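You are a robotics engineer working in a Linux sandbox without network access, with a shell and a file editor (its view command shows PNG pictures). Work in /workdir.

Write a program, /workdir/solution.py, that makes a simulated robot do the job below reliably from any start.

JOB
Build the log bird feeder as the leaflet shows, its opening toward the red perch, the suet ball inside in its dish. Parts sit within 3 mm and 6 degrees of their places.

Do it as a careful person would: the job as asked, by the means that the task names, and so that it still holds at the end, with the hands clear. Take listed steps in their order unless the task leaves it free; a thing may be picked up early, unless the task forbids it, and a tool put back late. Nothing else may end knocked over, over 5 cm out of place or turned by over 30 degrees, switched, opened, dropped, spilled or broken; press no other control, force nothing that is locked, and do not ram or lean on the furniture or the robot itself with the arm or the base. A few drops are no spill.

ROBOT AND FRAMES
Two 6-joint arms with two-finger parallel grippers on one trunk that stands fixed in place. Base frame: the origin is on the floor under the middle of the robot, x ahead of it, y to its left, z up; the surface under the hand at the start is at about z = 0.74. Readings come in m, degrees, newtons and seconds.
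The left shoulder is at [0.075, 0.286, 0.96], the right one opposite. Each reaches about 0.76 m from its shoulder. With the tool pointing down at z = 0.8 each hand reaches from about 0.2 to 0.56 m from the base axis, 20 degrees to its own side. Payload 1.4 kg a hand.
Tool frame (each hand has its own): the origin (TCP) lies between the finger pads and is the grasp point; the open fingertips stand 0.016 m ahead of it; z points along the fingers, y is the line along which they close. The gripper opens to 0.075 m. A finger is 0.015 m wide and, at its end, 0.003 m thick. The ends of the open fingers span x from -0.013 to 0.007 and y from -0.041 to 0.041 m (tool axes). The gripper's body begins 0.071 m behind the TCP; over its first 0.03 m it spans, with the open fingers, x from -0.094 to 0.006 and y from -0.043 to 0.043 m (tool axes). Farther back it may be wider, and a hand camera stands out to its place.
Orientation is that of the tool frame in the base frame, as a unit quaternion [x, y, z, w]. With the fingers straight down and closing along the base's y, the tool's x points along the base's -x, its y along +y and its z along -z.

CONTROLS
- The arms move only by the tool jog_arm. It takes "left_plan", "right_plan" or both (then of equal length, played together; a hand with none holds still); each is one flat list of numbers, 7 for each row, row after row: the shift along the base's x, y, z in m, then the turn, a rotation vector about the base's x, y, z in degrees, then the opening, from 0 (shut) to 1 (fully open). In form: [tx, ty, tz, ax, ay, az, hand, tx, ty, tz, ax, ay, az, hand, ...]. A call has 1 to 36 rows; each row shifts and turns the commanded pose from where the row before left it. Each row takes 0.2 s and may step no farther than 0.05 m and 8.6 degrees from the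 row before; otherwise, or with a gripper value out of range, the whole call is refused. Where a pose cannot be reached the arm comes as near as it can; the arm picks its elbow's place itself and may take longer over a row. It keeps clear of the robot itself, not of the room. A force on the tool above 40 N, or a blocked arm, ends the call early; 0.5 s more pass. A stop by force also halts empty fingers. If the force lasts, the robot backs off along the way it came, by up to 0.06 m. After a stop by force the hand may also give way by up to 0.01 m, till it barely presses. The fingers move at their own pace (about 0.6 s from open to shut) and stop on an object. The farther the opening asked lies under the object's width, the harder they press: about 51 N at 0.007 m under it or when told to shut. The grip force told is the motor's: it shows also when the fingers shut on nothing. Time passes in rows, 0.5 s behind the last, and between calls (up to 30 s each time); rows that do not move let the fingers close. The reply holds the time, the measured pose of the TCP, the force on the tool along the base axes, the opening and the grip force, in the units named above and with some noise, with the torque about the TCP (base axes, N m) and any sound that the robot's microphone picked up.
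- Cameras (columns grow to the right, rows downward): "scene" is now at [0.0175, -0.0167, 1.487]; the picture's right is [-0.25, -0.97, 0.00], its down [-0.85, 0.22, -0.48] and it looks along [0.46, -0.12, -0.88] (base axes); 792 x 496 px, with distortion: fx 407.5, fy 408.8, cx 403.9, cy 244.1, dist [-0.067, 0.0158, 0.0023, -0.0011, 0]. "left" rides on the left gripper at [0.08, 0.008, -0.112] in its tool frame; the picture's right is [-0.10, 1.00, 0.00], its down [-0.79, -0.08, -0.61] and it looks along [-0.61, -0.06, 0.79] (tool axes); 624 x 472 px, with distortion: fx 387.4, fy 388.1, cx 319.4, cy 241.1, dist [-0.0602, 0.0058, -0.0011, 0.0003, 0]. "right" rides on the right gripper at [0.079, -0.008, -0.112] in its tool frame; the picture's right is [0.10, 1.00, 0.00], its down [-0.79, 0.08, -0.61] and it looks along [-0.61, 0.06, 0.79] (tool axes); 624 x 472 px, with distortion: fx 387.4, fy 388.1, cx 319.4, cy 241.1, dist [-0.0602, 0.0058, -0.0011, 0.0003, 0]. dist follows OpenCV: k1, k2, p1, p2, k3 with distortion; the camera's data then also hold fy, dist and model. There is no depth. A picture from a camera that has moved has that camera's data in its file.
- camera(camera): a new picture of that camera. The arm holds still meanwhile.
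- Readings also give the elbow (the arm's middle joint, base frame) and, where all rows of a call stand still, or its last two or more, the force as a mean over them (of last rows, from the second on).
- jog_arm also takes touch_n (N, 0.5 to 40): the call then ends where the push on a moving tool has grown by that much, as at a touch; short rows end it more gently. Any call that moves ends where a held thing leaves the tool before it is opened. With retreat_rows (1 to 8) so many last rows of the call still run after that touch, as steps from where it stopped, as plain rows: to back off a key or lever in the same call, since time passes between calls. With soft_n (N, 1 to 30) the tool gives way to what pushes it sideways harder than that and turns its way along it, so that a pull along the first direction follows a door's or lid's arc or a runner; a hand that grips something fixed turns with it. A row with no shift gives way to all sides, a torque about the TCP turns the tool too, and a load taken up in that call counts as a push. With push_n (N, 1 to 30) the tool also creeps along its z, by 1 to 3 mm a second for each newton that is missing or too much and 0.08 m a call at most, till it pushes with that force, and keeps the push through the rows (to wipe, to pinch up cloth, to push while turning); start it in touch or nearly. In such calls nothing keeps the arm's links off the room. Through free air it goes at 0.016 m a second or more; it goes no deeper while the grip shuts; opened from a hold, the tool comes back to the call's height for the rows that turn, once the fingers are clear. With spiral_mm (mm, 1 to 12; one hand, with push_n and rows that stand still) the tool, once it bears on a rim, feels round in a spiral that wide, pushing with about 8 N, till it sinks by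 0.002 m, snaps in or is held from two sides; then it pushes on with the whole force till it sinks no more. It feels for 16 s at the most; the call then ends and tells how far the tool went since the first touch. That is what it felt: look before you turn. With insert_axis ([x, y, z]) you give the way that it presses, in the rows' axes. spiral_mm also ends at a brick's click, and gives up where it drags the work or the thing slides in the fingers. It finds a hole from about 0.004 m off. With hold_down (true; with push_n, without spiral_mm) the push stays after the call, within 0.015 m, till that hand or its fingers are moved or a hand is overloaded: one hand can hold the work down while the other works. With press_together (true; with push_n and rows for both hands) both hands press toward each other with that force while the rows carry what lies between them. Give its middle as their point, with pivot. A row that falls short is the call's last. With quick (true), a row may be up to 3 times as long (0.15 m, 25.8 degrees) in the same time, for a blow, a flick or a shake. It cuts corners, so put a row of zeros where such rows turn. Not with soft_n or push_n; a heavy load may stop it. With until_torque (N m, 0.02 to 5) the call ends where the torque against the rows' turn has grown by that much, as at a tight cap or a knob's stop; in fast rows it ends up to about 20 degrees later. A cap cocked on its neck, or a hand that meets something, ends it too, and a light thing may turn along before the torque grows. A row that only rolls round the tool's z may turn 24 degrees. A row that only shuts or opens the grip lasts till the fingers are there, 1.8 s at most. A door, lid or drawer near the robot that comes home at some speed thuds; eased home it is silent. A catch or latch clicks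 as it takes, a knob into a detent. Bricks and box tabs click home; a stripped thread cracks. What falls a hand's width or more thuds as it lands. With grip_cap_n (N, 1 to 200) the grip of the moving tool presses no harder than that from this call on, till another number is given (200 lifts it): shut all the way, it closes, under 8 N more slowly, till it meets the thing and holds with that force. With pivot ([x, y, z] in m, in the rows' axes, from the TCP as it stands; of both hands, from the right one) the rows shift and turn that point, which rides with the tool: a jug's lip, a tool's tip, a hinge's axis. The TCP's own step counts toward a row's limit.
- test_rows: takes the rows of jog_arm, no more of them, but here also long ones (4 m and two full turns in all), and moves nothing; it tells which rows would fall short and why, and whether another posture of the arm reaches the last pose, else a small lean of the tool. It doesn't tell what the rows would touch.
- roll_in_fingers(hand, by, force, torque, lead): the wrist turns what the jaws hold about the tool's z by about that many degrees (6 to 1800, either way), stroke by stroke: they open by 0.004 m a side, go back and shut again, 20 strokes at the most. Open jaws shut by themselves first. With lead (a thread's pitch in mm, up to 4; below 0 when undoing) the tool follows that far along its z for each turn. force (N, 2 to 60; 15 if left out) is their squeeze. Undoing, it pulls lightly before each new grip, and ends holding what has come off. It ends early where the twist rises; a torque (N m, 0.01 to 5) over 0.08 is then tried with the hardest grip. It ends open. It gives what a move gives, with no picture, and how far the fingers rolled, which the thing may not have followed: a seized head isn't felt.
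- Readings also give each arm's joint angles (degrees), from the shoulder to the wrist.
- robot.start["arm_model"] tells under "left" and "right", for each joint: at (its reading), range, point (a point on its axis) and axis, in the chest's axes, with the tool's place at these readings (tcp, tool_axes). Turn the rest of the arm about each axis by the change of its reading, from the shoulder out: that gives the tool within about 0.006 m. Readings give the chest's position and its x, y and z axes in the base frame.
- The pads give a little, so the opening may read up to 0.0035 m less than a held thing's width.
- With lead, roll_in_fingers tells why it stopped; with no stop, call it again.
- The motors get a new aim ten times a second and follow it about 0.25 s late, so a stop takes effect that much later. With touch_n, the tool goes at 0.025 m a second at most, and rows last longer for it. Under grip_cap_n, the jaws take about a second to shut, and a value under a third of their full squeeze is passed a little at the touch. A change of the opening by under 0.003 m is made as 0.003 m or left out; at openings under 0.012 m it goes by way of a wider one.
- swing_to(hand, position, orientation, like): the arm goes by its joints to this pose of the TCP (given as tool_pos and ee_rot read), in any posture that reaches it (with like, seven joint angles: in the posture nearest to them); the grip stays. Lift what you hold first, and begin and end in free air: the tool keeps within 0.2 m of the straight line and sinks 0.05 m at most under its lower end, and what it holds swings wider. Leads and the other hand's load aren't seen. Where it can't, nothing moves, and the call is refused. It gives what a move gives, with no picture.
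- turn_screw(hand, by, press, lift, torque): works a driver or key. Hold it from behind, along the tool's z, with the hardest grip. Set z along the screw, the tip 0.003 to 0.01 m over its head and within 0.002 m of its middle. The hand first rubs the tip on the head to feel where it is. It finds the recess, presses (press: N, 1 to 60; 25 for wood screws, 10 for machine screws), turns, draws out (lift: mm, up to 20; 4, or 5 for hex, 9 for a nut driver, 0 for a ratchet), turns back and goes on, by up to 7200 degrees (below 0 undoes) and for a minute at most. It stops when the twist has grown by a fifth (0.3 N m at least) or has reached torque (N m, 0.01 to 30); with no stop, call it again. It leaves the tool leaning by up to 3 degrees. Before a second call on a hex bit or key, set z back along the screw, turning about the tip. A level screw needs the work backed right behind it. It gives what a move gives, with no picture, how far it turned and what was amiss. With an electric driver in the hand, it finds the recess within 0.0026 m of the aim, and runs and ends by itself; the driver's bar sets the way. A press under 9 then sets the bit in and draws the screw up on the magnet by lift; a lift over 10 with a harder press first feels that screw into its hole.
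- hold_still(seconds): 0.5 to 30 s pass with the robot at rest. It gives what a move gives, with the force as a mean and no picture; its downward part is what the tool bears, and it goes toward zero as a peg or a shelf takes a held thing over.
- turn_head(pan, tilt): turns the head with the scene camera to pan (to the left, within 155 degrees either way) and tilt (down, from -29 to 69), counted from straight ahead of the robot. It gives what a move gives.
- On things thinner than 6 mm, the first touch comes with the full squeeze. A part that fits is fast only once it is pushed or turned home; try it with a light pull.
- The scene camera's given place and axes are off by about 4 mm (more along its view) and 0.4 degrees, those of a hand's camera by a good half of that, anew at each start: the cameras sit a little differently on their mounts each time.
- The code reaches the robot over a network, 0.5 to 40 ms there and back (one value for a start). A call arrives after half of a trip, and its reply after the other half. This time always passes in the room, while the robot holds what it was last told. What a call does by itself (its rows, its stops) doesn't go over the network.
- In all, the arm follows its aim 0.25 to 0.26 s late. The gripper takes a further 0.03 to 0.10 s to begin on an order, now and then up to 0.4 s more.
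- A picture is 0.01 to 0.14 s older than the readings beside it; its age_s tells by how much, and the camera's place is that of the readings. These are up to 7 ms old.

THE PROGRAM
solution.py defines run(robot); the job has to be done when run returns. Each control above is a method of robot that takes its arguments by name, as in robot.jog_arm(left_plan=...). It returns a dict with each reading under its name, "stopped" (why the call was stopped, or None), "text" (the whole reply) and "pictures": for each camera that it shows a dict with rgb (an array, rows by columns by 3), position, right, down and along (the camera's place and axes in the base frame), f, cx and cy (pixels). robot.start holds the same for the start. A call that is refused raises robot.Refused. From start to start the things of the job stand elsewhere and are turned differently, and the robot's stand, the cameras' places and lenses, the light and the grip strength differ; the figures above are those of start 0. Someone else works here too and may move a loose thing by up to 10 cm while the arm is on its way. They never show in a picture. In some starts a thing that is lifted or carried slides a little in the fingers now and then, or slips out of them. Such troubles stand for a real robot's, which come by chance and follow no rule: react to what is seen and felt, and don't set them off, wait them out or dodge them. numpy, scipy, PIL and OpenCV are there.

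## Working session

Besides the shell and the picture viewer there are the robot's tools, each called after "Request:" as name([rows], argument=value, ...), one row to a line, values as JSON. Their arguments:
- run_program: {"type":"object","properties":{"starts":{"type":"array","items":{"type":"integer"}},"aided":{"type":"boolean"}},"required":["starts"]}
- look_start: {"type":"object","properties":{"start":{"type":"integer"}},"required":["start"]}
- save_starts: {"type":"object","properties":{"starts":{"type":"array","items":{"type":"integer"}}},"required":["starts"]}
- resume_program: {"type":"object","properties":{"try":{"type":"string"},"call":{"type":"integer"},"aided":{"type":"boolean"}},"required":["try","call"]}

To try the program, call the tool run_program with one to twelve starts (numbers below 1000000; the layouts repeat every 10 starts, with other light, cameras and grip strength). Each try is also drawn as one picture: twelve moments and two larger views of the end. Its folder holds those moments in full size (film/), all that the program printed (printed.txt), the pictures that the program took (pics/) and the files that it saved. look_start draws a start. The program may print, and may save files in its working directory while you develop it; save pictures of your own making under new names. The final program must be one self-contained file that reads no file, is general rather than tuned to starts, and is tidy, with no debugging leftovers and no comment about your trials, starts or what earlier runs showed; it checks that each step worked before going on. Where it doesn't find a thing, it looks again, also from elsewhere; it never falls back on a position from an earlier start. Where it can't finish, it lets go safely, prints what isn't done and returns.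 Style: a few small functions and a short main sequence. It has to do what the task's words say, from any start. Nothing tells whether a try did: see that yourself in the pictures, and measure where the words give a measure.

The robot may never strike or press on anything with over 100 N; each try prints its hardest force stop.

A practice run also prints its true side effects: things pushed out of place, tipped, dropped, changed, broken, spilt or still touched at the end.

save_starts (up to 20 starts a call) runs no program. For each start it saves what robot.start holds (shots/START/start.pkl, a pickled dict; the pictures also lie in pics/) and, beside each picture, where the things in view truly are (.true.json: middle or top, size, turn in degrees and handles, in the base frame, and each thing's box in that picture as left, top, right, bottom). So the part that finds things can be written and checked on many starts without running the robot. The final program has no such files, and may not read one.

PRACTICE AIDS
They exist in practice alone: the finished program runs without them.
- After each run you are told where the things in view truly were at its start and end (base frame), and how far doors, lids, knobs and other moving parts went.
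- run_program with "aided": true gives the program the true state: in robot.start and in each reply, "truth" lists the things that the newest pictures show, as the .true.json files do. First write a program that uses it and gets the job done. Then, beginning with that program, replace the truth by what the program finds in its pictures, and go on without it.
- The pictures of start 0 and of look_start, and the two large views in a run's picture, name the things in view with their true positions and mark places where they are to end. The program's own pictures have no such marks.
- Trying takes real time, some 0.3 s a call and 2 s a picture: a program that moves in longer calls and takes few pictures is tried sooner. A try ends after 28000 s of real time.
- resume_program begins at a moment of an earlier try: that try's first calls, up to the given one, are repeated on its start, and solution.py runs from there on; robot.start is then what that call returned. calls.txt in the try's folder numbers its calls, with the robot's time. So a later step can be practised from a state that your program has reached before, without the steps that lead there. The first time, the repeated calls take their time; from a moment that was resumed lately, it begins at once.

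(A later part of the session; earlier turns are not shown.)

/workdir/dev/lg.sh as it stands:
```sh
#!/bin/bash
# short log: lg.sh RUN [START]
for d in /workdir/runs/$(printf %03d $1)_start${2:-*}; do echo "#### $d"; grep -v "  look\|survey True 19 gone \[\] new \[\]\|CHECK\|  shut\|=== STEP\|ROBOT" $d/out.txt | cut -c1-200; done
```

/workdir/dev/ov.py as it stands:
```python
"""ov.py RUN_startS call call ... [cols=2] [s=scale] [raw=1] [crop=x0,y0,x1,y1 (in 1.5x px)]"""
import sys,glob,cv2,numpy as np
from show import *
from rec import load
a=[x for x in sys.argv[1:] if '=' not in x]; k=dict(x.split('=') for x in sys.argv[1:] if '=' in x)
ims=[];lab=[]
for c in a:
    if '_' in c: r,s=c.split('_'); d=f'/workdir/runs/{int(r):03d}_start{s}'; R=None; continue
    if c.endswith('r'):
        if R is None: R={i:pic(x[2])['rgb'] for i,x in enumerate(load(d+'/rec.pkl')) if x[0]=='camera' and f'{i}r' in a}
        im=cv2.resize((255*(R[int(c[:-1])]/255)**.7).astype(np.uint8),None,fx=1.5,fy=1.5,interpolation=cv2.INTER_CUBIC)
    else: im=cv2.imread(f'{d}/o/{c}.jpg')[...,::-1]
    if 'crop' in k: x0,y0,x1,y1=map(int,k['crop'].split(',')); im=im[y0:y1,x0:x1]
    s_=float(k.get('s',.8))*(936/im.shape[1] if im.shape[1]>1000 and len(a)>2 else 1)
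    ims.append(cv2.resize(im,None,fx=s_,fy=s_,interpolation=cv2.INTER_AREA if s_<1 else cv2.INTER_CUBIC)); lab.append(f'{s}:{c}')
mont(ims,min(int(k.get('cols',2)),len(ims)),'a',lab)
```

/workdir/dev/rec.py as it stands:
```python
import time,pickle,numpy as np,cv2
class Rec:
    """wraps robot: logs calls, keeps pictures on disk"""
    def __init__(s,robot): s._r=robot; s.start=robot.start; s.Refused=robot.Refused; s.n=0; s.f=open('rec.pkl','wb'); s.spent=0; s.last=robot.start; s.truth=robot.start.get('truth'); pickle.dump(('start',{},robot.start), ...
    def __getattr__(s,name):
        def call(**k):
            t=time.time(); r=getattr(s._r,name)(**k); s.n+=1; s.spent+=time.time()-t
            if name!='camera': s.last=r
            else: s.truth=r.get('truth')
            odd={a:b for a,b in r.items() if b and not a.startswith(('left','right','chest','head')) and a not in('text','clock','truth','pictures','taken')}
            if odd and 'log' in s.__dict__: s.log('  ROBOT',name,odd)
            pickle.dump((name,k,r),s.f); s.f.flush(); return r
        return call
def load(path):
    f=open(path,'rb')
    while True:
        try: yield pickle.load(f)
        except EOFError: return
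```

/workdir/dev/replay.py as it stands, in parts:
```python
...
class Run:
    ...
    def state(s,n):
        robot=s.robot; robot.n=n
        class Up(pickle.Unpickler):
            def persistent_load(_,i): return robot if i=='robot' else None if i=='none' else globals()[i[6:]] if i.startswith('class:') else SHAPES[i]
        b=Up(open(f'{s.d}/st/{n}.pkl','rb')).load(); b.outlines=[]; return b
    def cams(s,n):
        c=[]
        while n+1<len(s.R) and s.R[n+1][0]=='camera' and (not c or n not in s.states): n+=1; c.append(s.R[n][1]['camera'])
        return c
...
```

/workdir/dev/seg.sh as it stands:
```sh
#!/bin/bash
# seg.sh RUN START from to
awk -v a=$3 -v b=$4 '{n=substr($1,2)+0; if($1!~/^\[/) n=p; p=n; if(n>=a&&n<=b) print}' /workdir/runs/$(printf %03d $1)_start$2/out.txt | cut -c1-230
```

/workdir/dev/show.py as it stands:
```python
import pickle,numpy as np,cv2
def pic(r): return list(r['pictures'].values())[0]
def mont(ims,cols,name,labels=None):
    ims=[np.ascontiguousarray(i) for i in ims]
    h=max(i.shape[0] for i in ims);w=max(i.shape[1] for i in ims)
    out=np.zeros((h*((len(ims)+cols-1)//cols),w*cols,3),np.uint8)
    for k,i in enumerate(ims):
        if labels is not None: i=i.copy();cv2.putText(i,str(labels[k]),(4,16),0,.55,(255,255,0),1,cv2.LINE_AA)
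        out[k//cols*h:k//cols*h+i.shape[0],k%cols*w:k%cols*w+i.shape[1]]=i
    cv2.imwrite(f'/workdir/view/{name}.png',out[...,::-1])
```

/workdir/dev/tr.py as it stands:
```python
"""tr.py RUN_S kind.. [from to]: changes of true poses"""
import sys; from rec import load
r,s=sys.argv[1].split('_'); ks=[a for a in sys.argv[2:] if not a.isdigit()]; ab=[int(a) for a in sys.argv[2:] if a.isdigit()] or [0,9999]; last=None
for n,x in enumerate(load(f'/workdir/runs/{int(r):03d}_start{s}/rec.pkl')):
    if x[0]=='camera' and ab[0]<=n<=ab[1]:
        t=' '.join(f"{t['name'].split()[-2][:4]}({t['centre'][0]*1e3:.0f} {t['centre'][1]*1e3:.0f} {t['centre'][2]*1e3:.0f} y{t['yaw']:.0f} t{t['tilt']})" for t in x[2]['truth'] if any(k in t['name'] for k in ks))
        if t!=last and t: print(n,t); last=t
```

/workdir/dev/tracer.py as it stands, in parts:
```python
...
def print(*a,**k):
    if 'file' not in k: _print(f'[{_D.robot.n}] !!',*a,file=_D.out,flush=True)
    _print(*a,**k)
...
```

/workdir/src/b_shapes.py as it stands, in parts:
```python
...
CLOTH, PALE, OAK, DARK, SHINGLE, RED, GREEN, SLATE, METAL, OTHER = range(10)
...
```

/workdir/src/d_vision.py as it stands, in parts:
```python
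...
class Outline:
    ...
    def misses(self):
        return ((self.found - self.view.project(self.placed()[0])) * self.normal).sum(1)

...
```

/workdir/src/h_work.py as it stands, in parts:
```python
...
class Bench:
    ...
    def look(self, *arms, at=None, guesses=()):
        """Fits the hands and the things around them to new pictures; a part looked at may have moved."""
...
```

```bash
cd /workdir/dev
./seg.sh 15 0 108 121 | sed 's/ d([^)]*)//';./seg.sh 15 2 322 342 | sed 's/ d([^)]*)//'; python tr.py 15_0 cross 108 121 | cut -d' ' -f1,17-; python tr.py 15_2 long 322 342 | cut -d' ' -f1,7-11; cat > t.py <<'E'
from replay import *
for name in ('15_0','15_3','15_2'):
    r=Run(name); X=[]
    for n in r.states[2:200:4]:
        c=r.cams(n)
        if n<9 or c not in (['left'],['right']): continue
        b=r.state(n); arm=[a for a in b.arms if a.side==c[0]][0]; b.look(arm); o=b.outlines[0]; v=o.view
        g=lambda p:np.log(3+v.rgb[np.clip(p[:,1]+.5,0,471).astype(int),np.clip(p[:,0]+.5,0,623).astype(int)].mean(1))
        ratio=g(o.found-3*o.normal)-g(o.found+3*o.normal); use=(o.outer==CLOTH)&(o.weight>.6*o.extent)&(np.abs(o.misses())<1.5)&np.array([o.bodies[i].kind!='leaflet' for i in o.owner])
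        X.append(np.c_[ratio,o.misses(),o.inner][use])
    X=np.vstack(X); print(name)
    for m in (PALE,OAK,DARK,SHINGLE,GREEN):
        x=X[X[:,2]==m]; print(m,[(lo,round(x[(x[:,0]>lo)&(x[:,0]<lo+.3),1].mean(),2)) for lo in (-.9,-.6,-.3,0,.3,.6) if ((x[:,0]>lo)&(x[:,0]<lo+.3)).sum()>60])
    del r
E
python t.py | sed 's/np.float64//g'
```

```text
[108 219s]   look l sup0.58 part0.60/67 err(-0.1 0.3 -0.3 -0.3 0.1 0.0) F(0 -0 2) 0.1
[109 220s]   shut 17.4 50.9 F(-0 -1 2)
[111 224s]   REFIT cross (3.4 -0.0 4.6 -0.0 10.7 -0.0)
[111 224s]   look l sup0.68 part0.73/70 pinch(4.7 -1.7 4.6 -0.2 11.0 0.6) err(-2.3 1.8 -5.7 0.2 -10.9 -0.6) T(10 2 -10) F(0 0 -4) 0.3
[111 224s] SEAT cross left (481 -133 806) tilt53 lean-1 q(-54 59 66 14 37 42)
[113 233s]   look l sup0.52 part0.47/50 pinch(4.8 -1.7 4.6 -0.2 10.7 0.6) err(-1.9 -1.6 24.2 0.5 -0.2 -0.5) T(8 0 -11) F(0 0 2) 0.7
[115 237s]   look l sup0.49 part0.45/55 pinch(4.8 -1.7 4.6 -0.2 10.8 0.6) err(0.5 0.1 16.0 -0.2 -0.2 -0.0) T(8 0 -10) F(-0 -0 2) 0.5
[117 241s]   look l sup0.48 part0.53/54 pinch(4.8 -1.7 4.6 -0.2 10.6 0.6) err(-0.1 1.9 2.9 0.3 -0.2 0.3) T(8 -0 -10) F(-4 5 6) 0.5
[119 244s]   CHECK
[121 246s]   look l sup0.62 part0.78/115 err(-0.5 0.3 -0.0 0.2 0.1 0.2) T(7 0 -0) F(-6 7 -1) 0.8
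[121 246s] === STEP 3 cross
[322 635s]   shut 17.3 54.5 F(-3 -2 4)
[324 639s]   look r sup0.46 part0.54/59 pinch(1.3 -0.4 -0.8 -0.2 0.4 0.0) err(-0.3 0.5 1.4 0.2 -0.4 -0.0) T(-1 -5 1) F(0 -0 -3) 0.7
[324 639s] SEAT long right (551 -45 859) tilt40 lean-0 q(22 55 54 50 36 61)
[326 649s]   look r sup0.38 part0.24/63 pinch(1.3 -0.4 -0.8 -0.2 0.4 0.0) err(-0.6 2.0 25.1 0.3 -0.6 -0.0) T(2 -6 0) F(9 3 -1) 1.0
[328 654s]   REFIT long (11.4 -0.0 16.1 -0.0 20.3 -0.0)
[328 654s]   look r sup0.39 part0.43/49 pinch(12.9 -0.4 15.2 -0.3 20.8 -0.1) err(-8.1 1.5 -15.1 0.3 20.3 0.1) T(-1 -8 22) F(8 3 -1) 1.1
[330 659s]   REFIT long (-3.2 0.0 -3.4 0.0 -3.1 0.1)
[330 659s]   look r sup0.41 part0.23/51 pinch(8.7 -0.3 13.1 -0.1 17.8 0.1) err(2.2 -4.8 27.6 -0.4 -3.0 -0.9) T(3 2 -25) F(-1 0 1) 0.5
[332 664s]   look r sup0.39 part0.26/53 pinch(8.3 -0.3 13.0 -0.1 18.0 0.1) err(-0.9 0.3 16.8 0.2 -0.1 0.2) T(1 -6 55) F(0 1 1) 0.8
[334 668s]   REFIT long (2.4 -0.0 -3.4 -0.0 0.5 -0.0)
[334 669s]   look r sup0.32 part0.20/57 pinch(9.7 -0.4 9.1 -0.1 18.4 0.1) err(-3.8 -0.5 1.4 -0.2 -0.1 0.0) T(1 -9 39) F(-0 -1 2) 1.0
[336 672s]   CHECK
[338 675s]   look r sup0.57 part0.73/119 err(0.7 -0.7 0.1 -0.9 0.2 0.3) T(2 -6 0) F(7 3 1) 0.7
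[338 675s] === STEP 10 long
[340 680s] survey True 19 gone [] new []
[340 680s] PICK long right (527 -153 763) tilt11 lean-1 c1.0 at(11 -0 15) w18 o43 mis0 q(19 57 69 41 -5 -19)
[342 687s]   look r sup0.47 part0.80/99 err(-7.5 4.3 -49.8 1.1 0.6 -0.3) F(-1 -0 1) 0.5
108 cros(503 221 756 y2 t0)
111 cros(508 220 804 y3 t1)
113 cros(503 -137 826 y-1 t10)
115 cros(505 -135 817 y0 t10)
117 cros(505 -133 804 y0 t10)
121 cros(505 -135 789 y0 t0)
324 long(529 -185 801 y-2 t1)
326 long(548 0 870 y90 t1)
328 long(549 2 861 y90 t1)
330 long(554 -6 898 y90 t20)
332 long(550 -8 887 y90 t18)
334 long(550 -7 871 y90 t18)
338 long(550 2 843 y90 t0)
15_0
1 [(0, (0.0)), (0.3, (-0.03)), (0.6, (0.0))]
2 [(-0.6, (-0.17)), (-0.3, (-0.14)), (0, (0.08)), (0.3, (-0.03)), (0.6, (-0.01))]
3 [(-0.9, (-0.09)), (-0.6, (-0.22)), (-0.3, (-0.19))]
4 [(0, (-0.13))]
6 []
15_3
1 [(-0.3, (0.42)), (0, (-0.01)), (0.3, (0.04)), (0.6, (0.13))]
2 [(-0.6, (-0.24)), (-0.3, (-0.08)), (0, (0.05)), (0.3, (-0.01)), (0.6, (0.08))]
3 [(-0.9, (-0.22)), (-0.6, (-0.1)), (-0.3, (-0.09))]
4 [(-0.3, (-0.03)), (0, (-0.06)), (0.3, (-0.05))]
6 []
15_2
1 [(-0.3, (0.26)), (0, (0.01)), (0.3, (-0.02)), (0.6, (-0.03))]
2 [(-0.9, (-0.21)), (-0.6, (-0.27)), (-0.3, (-0.16)), (0, (0.03)), (0.3, (0.02)), (0.6, (0.09))]
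3 [(-0.9, (-0.07)), (-0.6, (-0.04))]
4 [(-0.6, (0.01)), (-0.3, (0.11)), (0, (0.05))]
6 []
```

```bash
cd /workdir/dev; python ov.py 15_0 111 15_2 326 328 39 41 103 cols=3 s=0.68
```

```text
(no output)
```

View /workdir/view/a.png

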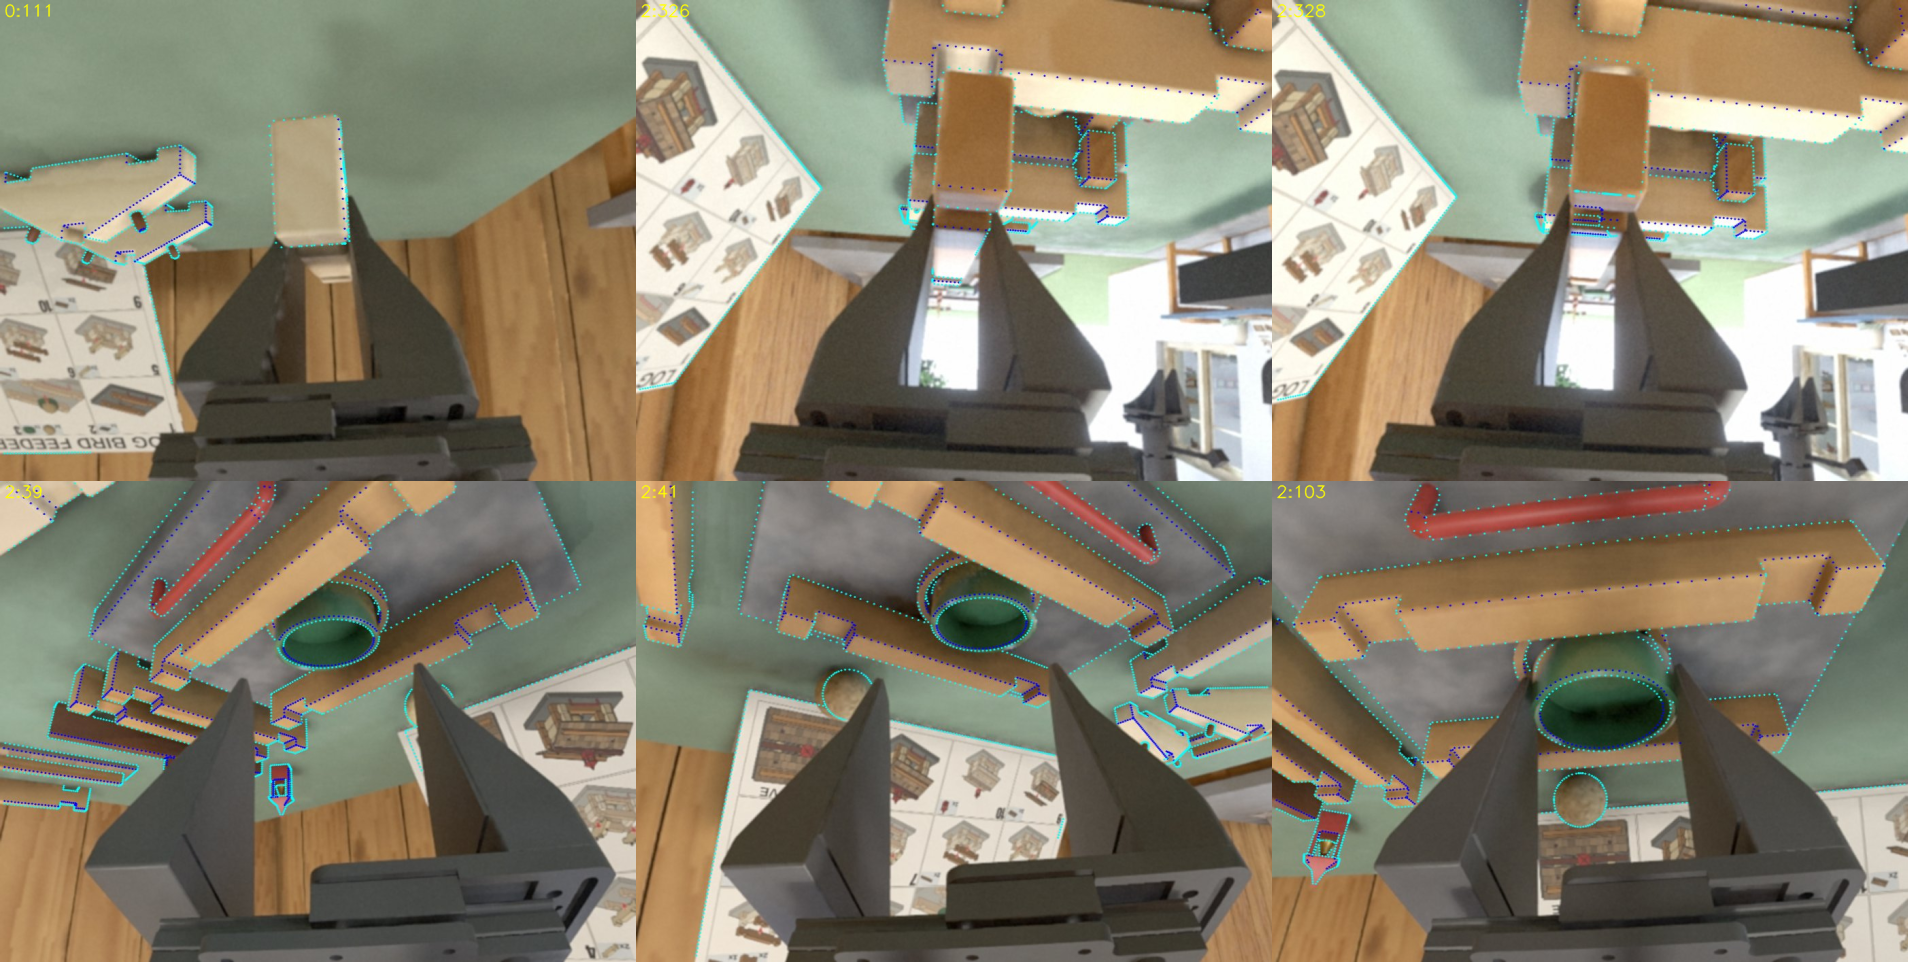

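```bash
cd /workdir; ls; wc -l src/*.py; cat src/a_geometry.py src/b_shapes.py src/c_colour.py
```

```text
bak
dev
pics
runs
shots
solution.py
src
start0
view
   80 src/a_geometry.py
  170 src/b_shapes.py
   35 src/c_colour.py
  239 src/d_vision.py
  101 src/dd_search.py
   57 src/e_kinematics.py
  149 src/f_arm.py
  323 src/g_plan.py
  359 src/h_work.py
 1513 total
import functools
import itertools
import math
from collections import Counter, namedtuple
from operator import itemgetter

import cv2
import numpy as np
from scipy.linalg import block_diag
from scipy.spatial import ConvexHull
from scipy.spatial.transform import Rotation

MM = 0.001
DEG = math.pi / 180
TABLE_Z = 0.74
SIDE = {"left": 1, "right": -1}


# ---------------------------------------------------------------- poses (4 x 4, m and degrees)

def pose(position=(0, 0, 0), axes=np.eye(3)):
    T = np.eye(4)
    T[:3, :3], T[:3, 3] = axes, position
    return T


def shift(x=0.0, y=0.0, z=0.0):
    T = np.zeros((*np.broadcast(x, y, z).shape, 4, 4)) + np.eye(4)
    T[..., 0, 3], T[..., 1, 3], T[..., 2, 3] = x, y, z
    return T


def turn(axis, degrees):
    i, j = {"x": (1, 2), "y": (2, 0), "z": (0, 1)}[axis]
    T, angle = np.zeros((*np.shape(degrees), 4, 4)) + np.eye(4), np.radians(degrees)
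    T[..., i, i] = T[..., j, j] = np.cos(angle)
    T[..., j, i], T[..., i, j] = np.sin(angle), -np.sin(angle)
    return T


inverse = np.linalg.inv


def apply(T, points):
    return np.asarray(points) @ T[..., :3, :3].swapaxes(-1, -2) + (T[..., None, :3, 3] if T.ndim > 2 else T[:3, 3])


def nudge(step):
    """The pose that a shift and a rotation vector (radians) stand for."""
    return pose(step[:3], cv2.Rodrigues(np.array(step[3:], float))[0])


def offset(A, B):
    """The step, in A's axes, that leads from pose A to pose B."""
    D = inverse(A) @ B
    return np.r_[D[:3, 3], Rotation.from_matrix(D[:3, :3]).as_rotvec()]


def on_table(x, y, yaw):
    return shift(x, y, TABLE_Z) @ turn("z", yaw)


def yaw_of(T):
    return math.atan2(T[1, 0], T[0, 0]) / DEG


def spread(mm, degrees):
    """Covariance of a step from its standard deviations."""
    return np.diag(np.r_[np.ones(3) * mm * MM, np.ones(3) * degrees * DEG] ** 2)


def length(v):
    return np.sqrt((np.asarray(v) ** 2).sum(-1))


def unit(v):
    return v / (length(v)[..., None] + 1e-12)


DOWN = turn("y", 180)
# ---------------------------------------------------------------- shapes

CLOTH, PALE, OAK, DARK, SHINGLE, RED, GREEN, SLATE, METAL, OTHER = range(10)


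class Shape:
    """A union of convex pieces (material, corners in mm, edge radius in mm), with points along its edges.

    Hollow edges get a radius below zero."""

    def __init__(self, pieces):
        hulls = [ConvexHull(np.array(corners, float) * MM) for _, corners, _ in pieces]
        planes = [np.unique(h.equations.round(6), axis=0) for h in hulls]
        self.planes = np.vstack(planes)
        self.first_plane = np.cumsum([0] + [len(p) for p in planes[:-1]])
        self.materials = np.array([p[0] for p in pieces])
        corners = np.vstack([h.points for h in hulls])
        self.low, self.high = corners.min(0), corners.max(0)
        self.middle = (self.low + self.high) / 2
        rows = np.vstack([self.edge_rows(h, p[0], p[2] * MM) for h, p in zip(hulls, pieces)])
        self.points, self.along, self.face_a, self.face_b = (rows[:, i:i + 3] for i in (0, 3, 6, 9))
        self.spacing, self.radius, self.material = rows[:, 12], rows[:, 13], rows[:, 14].astype(int)
        self.corners = corners[ConvexHull(corners).vertices]
        self.sprinkle(hulls)

    def sprinkle(self, hulls, count=150):
        """Spreads spots evenly over the surface."""
        dice = np.random.default_rng(0)
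        triangles = np.vstack([h.points[h.simplices] for h in hulls])
        normals = np.vstack([h.equations[:, :3] for h in hulls])
        materials = np.repeat(self.materials, [len(h.simplices) for h in hulls])
        areas = length(np.cross(triangles[:, 1] - triangles[:, 0], triangles[:, 2] - triangles[:, 0])) / 2
        faces = dice.choice(len(areas), 2000, p=areas / areas.sum())
        points = (dice.dirichlet(np.ones(3), len(faces))[..., None] * triangles[faces]).sum(1)
        room = 1.0 * (self.gaps(points + normals[faces] * 0.2 * MM).min(1) > 0)
        self.spot_area, chosen = areas.sum() * room.mean() / count, []
        for _ in range(count):
            chosen.append(room.argmax())
            room = np.minimum(room, length(points - points[chosen[-1]]))
        self.spots, self.spot_normals, self.spot_materials = points[chosen], normals[faces[chosen]], materials[faces[chosen]]

    def edge_rows(self, hull, material, radius):
        rows = []
        for face, neighbours in enumerate(hull.neighbors):
            for k, other in enumerate(neighbours):
                a, b = hull.equations[[face, other], :3]
                if other < face or a @ b > 0.9999:
                    continue
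                p, q = hull.points[np.delete(hull.simplices[face], k)]
                size = length(q - p)
                count = max(1, round(size / (2.5 * MM if size < 0.035 else 4 * MM)))
                rows += [np.r_[p + (q - p) * (i + 0.5) / count, (q - p) / size, a, b, size / count, radius, material]
                         for i in range(count)]
        rows = np.array(rows)
        beside = unit(rows[:, 6:9] - rows[:, 9:12]) * 0.2 * MM
        same = self.materials == material
        beyond = (rows[:, 6:9] + rows[:, 9:12]) * 0.2 * MM
        on_a, on_b, on_both = (self.gaps(rows[:, :3] + step)[:, same].min(1) < 0 for step in (beside, -beside, beyond))
        hollow = on_both & (on_a != on_b) & (radius > MM)
        rows[on_a, 6:9] *= -1
        rows[on_b, 9:12] *= -1
        rows[hollow, 13] = -0.1 * MM
        return rows[hollow | ~(on_a | on_b)]

    def gaps(self, points):
        """How far each point lies outside each piece."""
        return np.maximum.reduceat(points @ self.planes[:, :3].T + self.planes[:, 3], self.first_plane, axis=1)

    def cast(self, origin, rays):
        """Distance and material of the first hit of each ray."""
        distance, material = np.full(len(rays), np.inf), np.zeros(len(rays), int)
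        a, b = (self.low - origin) / (rays + 1e-12), (self.high - origin) / (rays + 1e-12)
        near = np.flatnonzero(np.minimum(a, b).max(1) < np.maximum(a, b).min(1))
        if len(near):
            slope = (rays[near] @ self.planes[:, :3].T).astype(np.float32) + 1e-12
            reach = -(self.planes[:, :3] @ origin + self.planes[:, 3]).astype(np.float32) / slope
            enter = np.maximum.reduceat(np.where(slope < 0, reach, 0), self.first_plane, axis=1)
            leave = np.minimum.reduceat(np.where(slope > 0, reach, np.inf), self.first_plane, axis=1)
            enter[enter >= leave] = np.inf
            distance[near], material[near] = enter.min(1), self.materials[enter.argmin(1)]
        return distance, material


def box(xs, ys, zs):
    return list(itertools.product(xs, ys, zs))


def both(size, middle=0):
    return middle - size / 2, middle + size / 2


def circle(radius, z, x=0, y=0, sides=16):
    return [(x + radius * math.cos(a), y + radius * math.sin(a), z) for a in np.arange(sides) * math.tau / sides]


def tube(material, inner, outer, zs, sides=24):
    rings = np.array([circle(r, z, sides=sides) for r in (inner, outer) for z in zs])
    return [(material, np.vstack([rings[:, i - 1], rings[:, i]]), 0.5) for i in range(sides)]


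def moved(pieces, T):
    return [(material, apply(T, corners), radius) for material, corners, radius in pieces]


def notched(material, size, notches, width=18, height=32, above=7, below=7):
    cuts = [-size / 2, *(x for n in notches for x in both(19.6, n)), size / 2]
    return ([(material, box(cuts[i:i + 2], both(width), (0, height)), 1.7) for i in range(0, len(cuts), 2)]
            + [(material, box(both(19.6, n), both(width), (below, height - above)), 1.7) for n in notches])


def gable_pieces():
    cuts = (7.8, 35.2, 54.8, 70)
    half = [(PALE, [(x, y, z) for x in cuts[i:i + 2] for y in both(18) for z in (7 * (i == 1), 53 - x / 2)], 1.3)
            for i in range(3)]
    peg = circle(3.45, 0, sides=12) + circle(3.45, 9.7, sides=12) + circle(2, 11.7, sides=12)
    half += moved([(DARK, peg, 0)], shift(35.75, 0, 35.1) @ turn("y", ROOF_PITCH))
    return half + moved(half, turn("z", 180)) + [(PALE, box(both(15.6), both(18), (0, 40)), 1.3)]


def roof_pieces():
    holes = [(METAL, circle(4.3, 5, x, 15) + circle(4.3, 6.05, x, 15), 0) for x in (-65, 65)]
    return [(SHINGLE, box(both(210), both(84.4), (0, 6)), 0.6), (OAK, box(both(190), both(12, -13), (6, 20)), 1.3), *holes]


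def turret_pieces():
    posts = [(RED, box(both(4, x), both(4, y), (20, 42)), 0) for x in both(20) for y in both(20)]
    waist = box(both(11), both(11), [51])
    return [(RED, box(both(24), both(24), (0, 20)), 0.6), (RED, box(both(28), both(28), (42, 43)) + waist, 0),
            (RED, waist + [(0, 0, 66)], 0), (OAK, circle(7, 26, sides=8) + circle(3, 38, sides=8), 0), *posts]


def base_pieces():
    sill = notched(OAK, 180, (-65, 65), height=25, below=0)
    bar = moved([(RED, circle(3, -35, sides=10) + circle(3, 35, sides=10), 0)], shift(0, -75, 42.1) @ turn("y", 90))
    legs = [(RED, circle(3, 22, x, -75, 10) + circle(3, 38, x, -75, 10), 0) for x in (-40, 40)]
    return ([(SLATE, box(both(220), both(170), (0, 22)), 3)] + tube(OAK, 28.9, 33.2, (22, 28)) + bar + legs
            + moved(sill, shift(0, 45, 22)) + moved(sill, shift(0, -45, 22)))


def finger_pieces():
    cuts = [box((x, 8), ys, [z]) for z, x, ys in
            ((16, -6.3, (0.45, 1.8)), (-13.6, -32, (1.35, 7.1)), (-50.2, -57.4, (2.5, 22.3)), (-63, -72, (2.9, 25)))]
    return [(METAL, a + b, 0) for a, b in zip(cuts, cuts[1:])]


def palm_pieces():
    camera = moved([(METAL, box(both(22), both(38), (-24, -4)), 0)], shift(80, 0, -112) @ turn("y", -37.6))
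    return [(METAL, box((-94, 8), both(90), (-101, -61)), 0), (METAL, circle(31, -100, -44, sides=8) + circle(31, -195, -44, sides=8), 0),
            (METAL, box((-20, 85), both(10), (-131, -123)), 0), *camera]


ROOF_PITCH = math.atan(0.5) / DEG
SHAPES = {kind: Shape(pieces) for kind, pieces in {
    "cross": notched(PALE, 140, (-45, 45)),
    "long": notched(OAK, 180, (-65, 65)),
    "stub": notched(OAK, 50, (0,)),
    "gable": gable_pieces(),
    "ridge": notched(DARK, 210, (-65, 65), 14, 30, above=0) + [(DARK, box(both(7.8), both(7.8), (30, 44)), 1.2)],
    "roof": roof_pieces(),
    "turret": turret_pieces(),
    "dish": tube(GREEN, 24, 27, (0, 20)) + [(GREEN, circle(25, 0) + circle(25, 3), 0)],
    "ball": [(PALE, [c for a in np.arange(-84, 90, 14) * DEG
                     for c in circle(20.5 * math.cos(a), 20 + 20.5 * math.sin(a), sides=20)], 0)],
    "base": base_pieces(),
    "leaflet": moved([(PALE, box(both(420), (0, 3), (0, 297)), 0)], turn("x", -30)),
    "finger": finger_pieces(),
    "palm": palm_pieces(),
    "wrist": [(METAL, box((-35, 100), both(66), (-108, 35)), 0)],
    "forearm": [(METAL, box((-35, 0), both(90), (-35, 80)) + box([270], both(70), (25, 95)), 0)],
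}.items()}
# ---------------------------------------------------------------- colours

# Brightness, red against green and green against blue, as logarithms and relative to the cloth:
# material, weight, mean, standard deviations, correlations.
COLOURS = [
    (CLOTH, 3, (-0.1, 0, 0), (0.45, 0.05, 0.06), (0, 0, 0)),
    (PALE, 1, (0.4, 0.24, 0.06), (0.4, 0.05, 0.1), (0, -0.5, 0)),
    (OAK, 1, (-0.15, 0.48, 0.32), (0.45, 0.07, 0.13), (0, 0, 0.4)),
    (DARK, 1, (-0.85, 0.63, 0.22), (0.45, 0.09, 0.13), (-0.3, -0.3, 0.5)),
    (SHINGLE, 1, (-0.15, 0.37, 0.04), (0.35, 0.05, 0.08), (0, 0, 0.3)),
    (RED, 1, (-0.5, 1.1, 0.03), (0.4, 0.18, 0.12), (0, 0, 0)),
    (GREEN, 1, (-0.6, -0.36, 0.2), (0.5, 0.1, 0.1), (0, 0, 0)),
    (SLATE, 1, (-0.3, 0.17, -0.17), (0.4, 0.05, 0.07), (0, 0, 0.5)),
    (METAL, 1, (-0.9, 0.17, -0.1), (0.45, 0.09, 0.11), (0, 0, 0.4)),
    (OTHER, 1, (0, 0.2, 0), (1, 0.4, 0.4), (0, 0, 0)),
]


def colour_features(rgb):
    features = np.log(rgb + 6) @ np.array([[1 / 3, 1, 0], [1 / 3, -1, 1], [1 / 3, 0, -1]], np.float32)
    some = features[::4, ::4].reshape(-1, 3)
    cloth = some[(np.abs(some[:, 2] - some[:, 1] - 0.37) < 0.15) & (some[:, 1] < 0)]
    return features - (np.median(cloth, 0) if len(cloth) > 200 else np.float32([4.6, -0.13, 0.21]))


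def material_chances(rgb):
    features = colour_features(rgb)
    chances = np.full((OTHER + 1, *rgb.shape[:2]), 1e-9, np.float32)
    for material, weight, mean, deviation, (ab, ac, bc) in COLOURS:
        root = np.linalg.cholesky(np.array([[1, ab, ac], [ab, 1, bc], [ac, bc, 1]]) * np.outer(deviation, deviation))
        whiten = np.linalg.inv(root)
        squares = cv2.transform(cv2.transform(features, np.c_[whiten, -whiten @ mean]) ** 2, np.ones((1, 3)))
        chances[material] += np.float32(weight / np.linalg.det(root)) / np.square(np.square(1 + squares / 5))
    chances[PALE] += chances[SLATE] * 9 * (rgb[..., 0] > 235)
    return (chances / chances.sum(0)).transpose(1, 2, 0)
```

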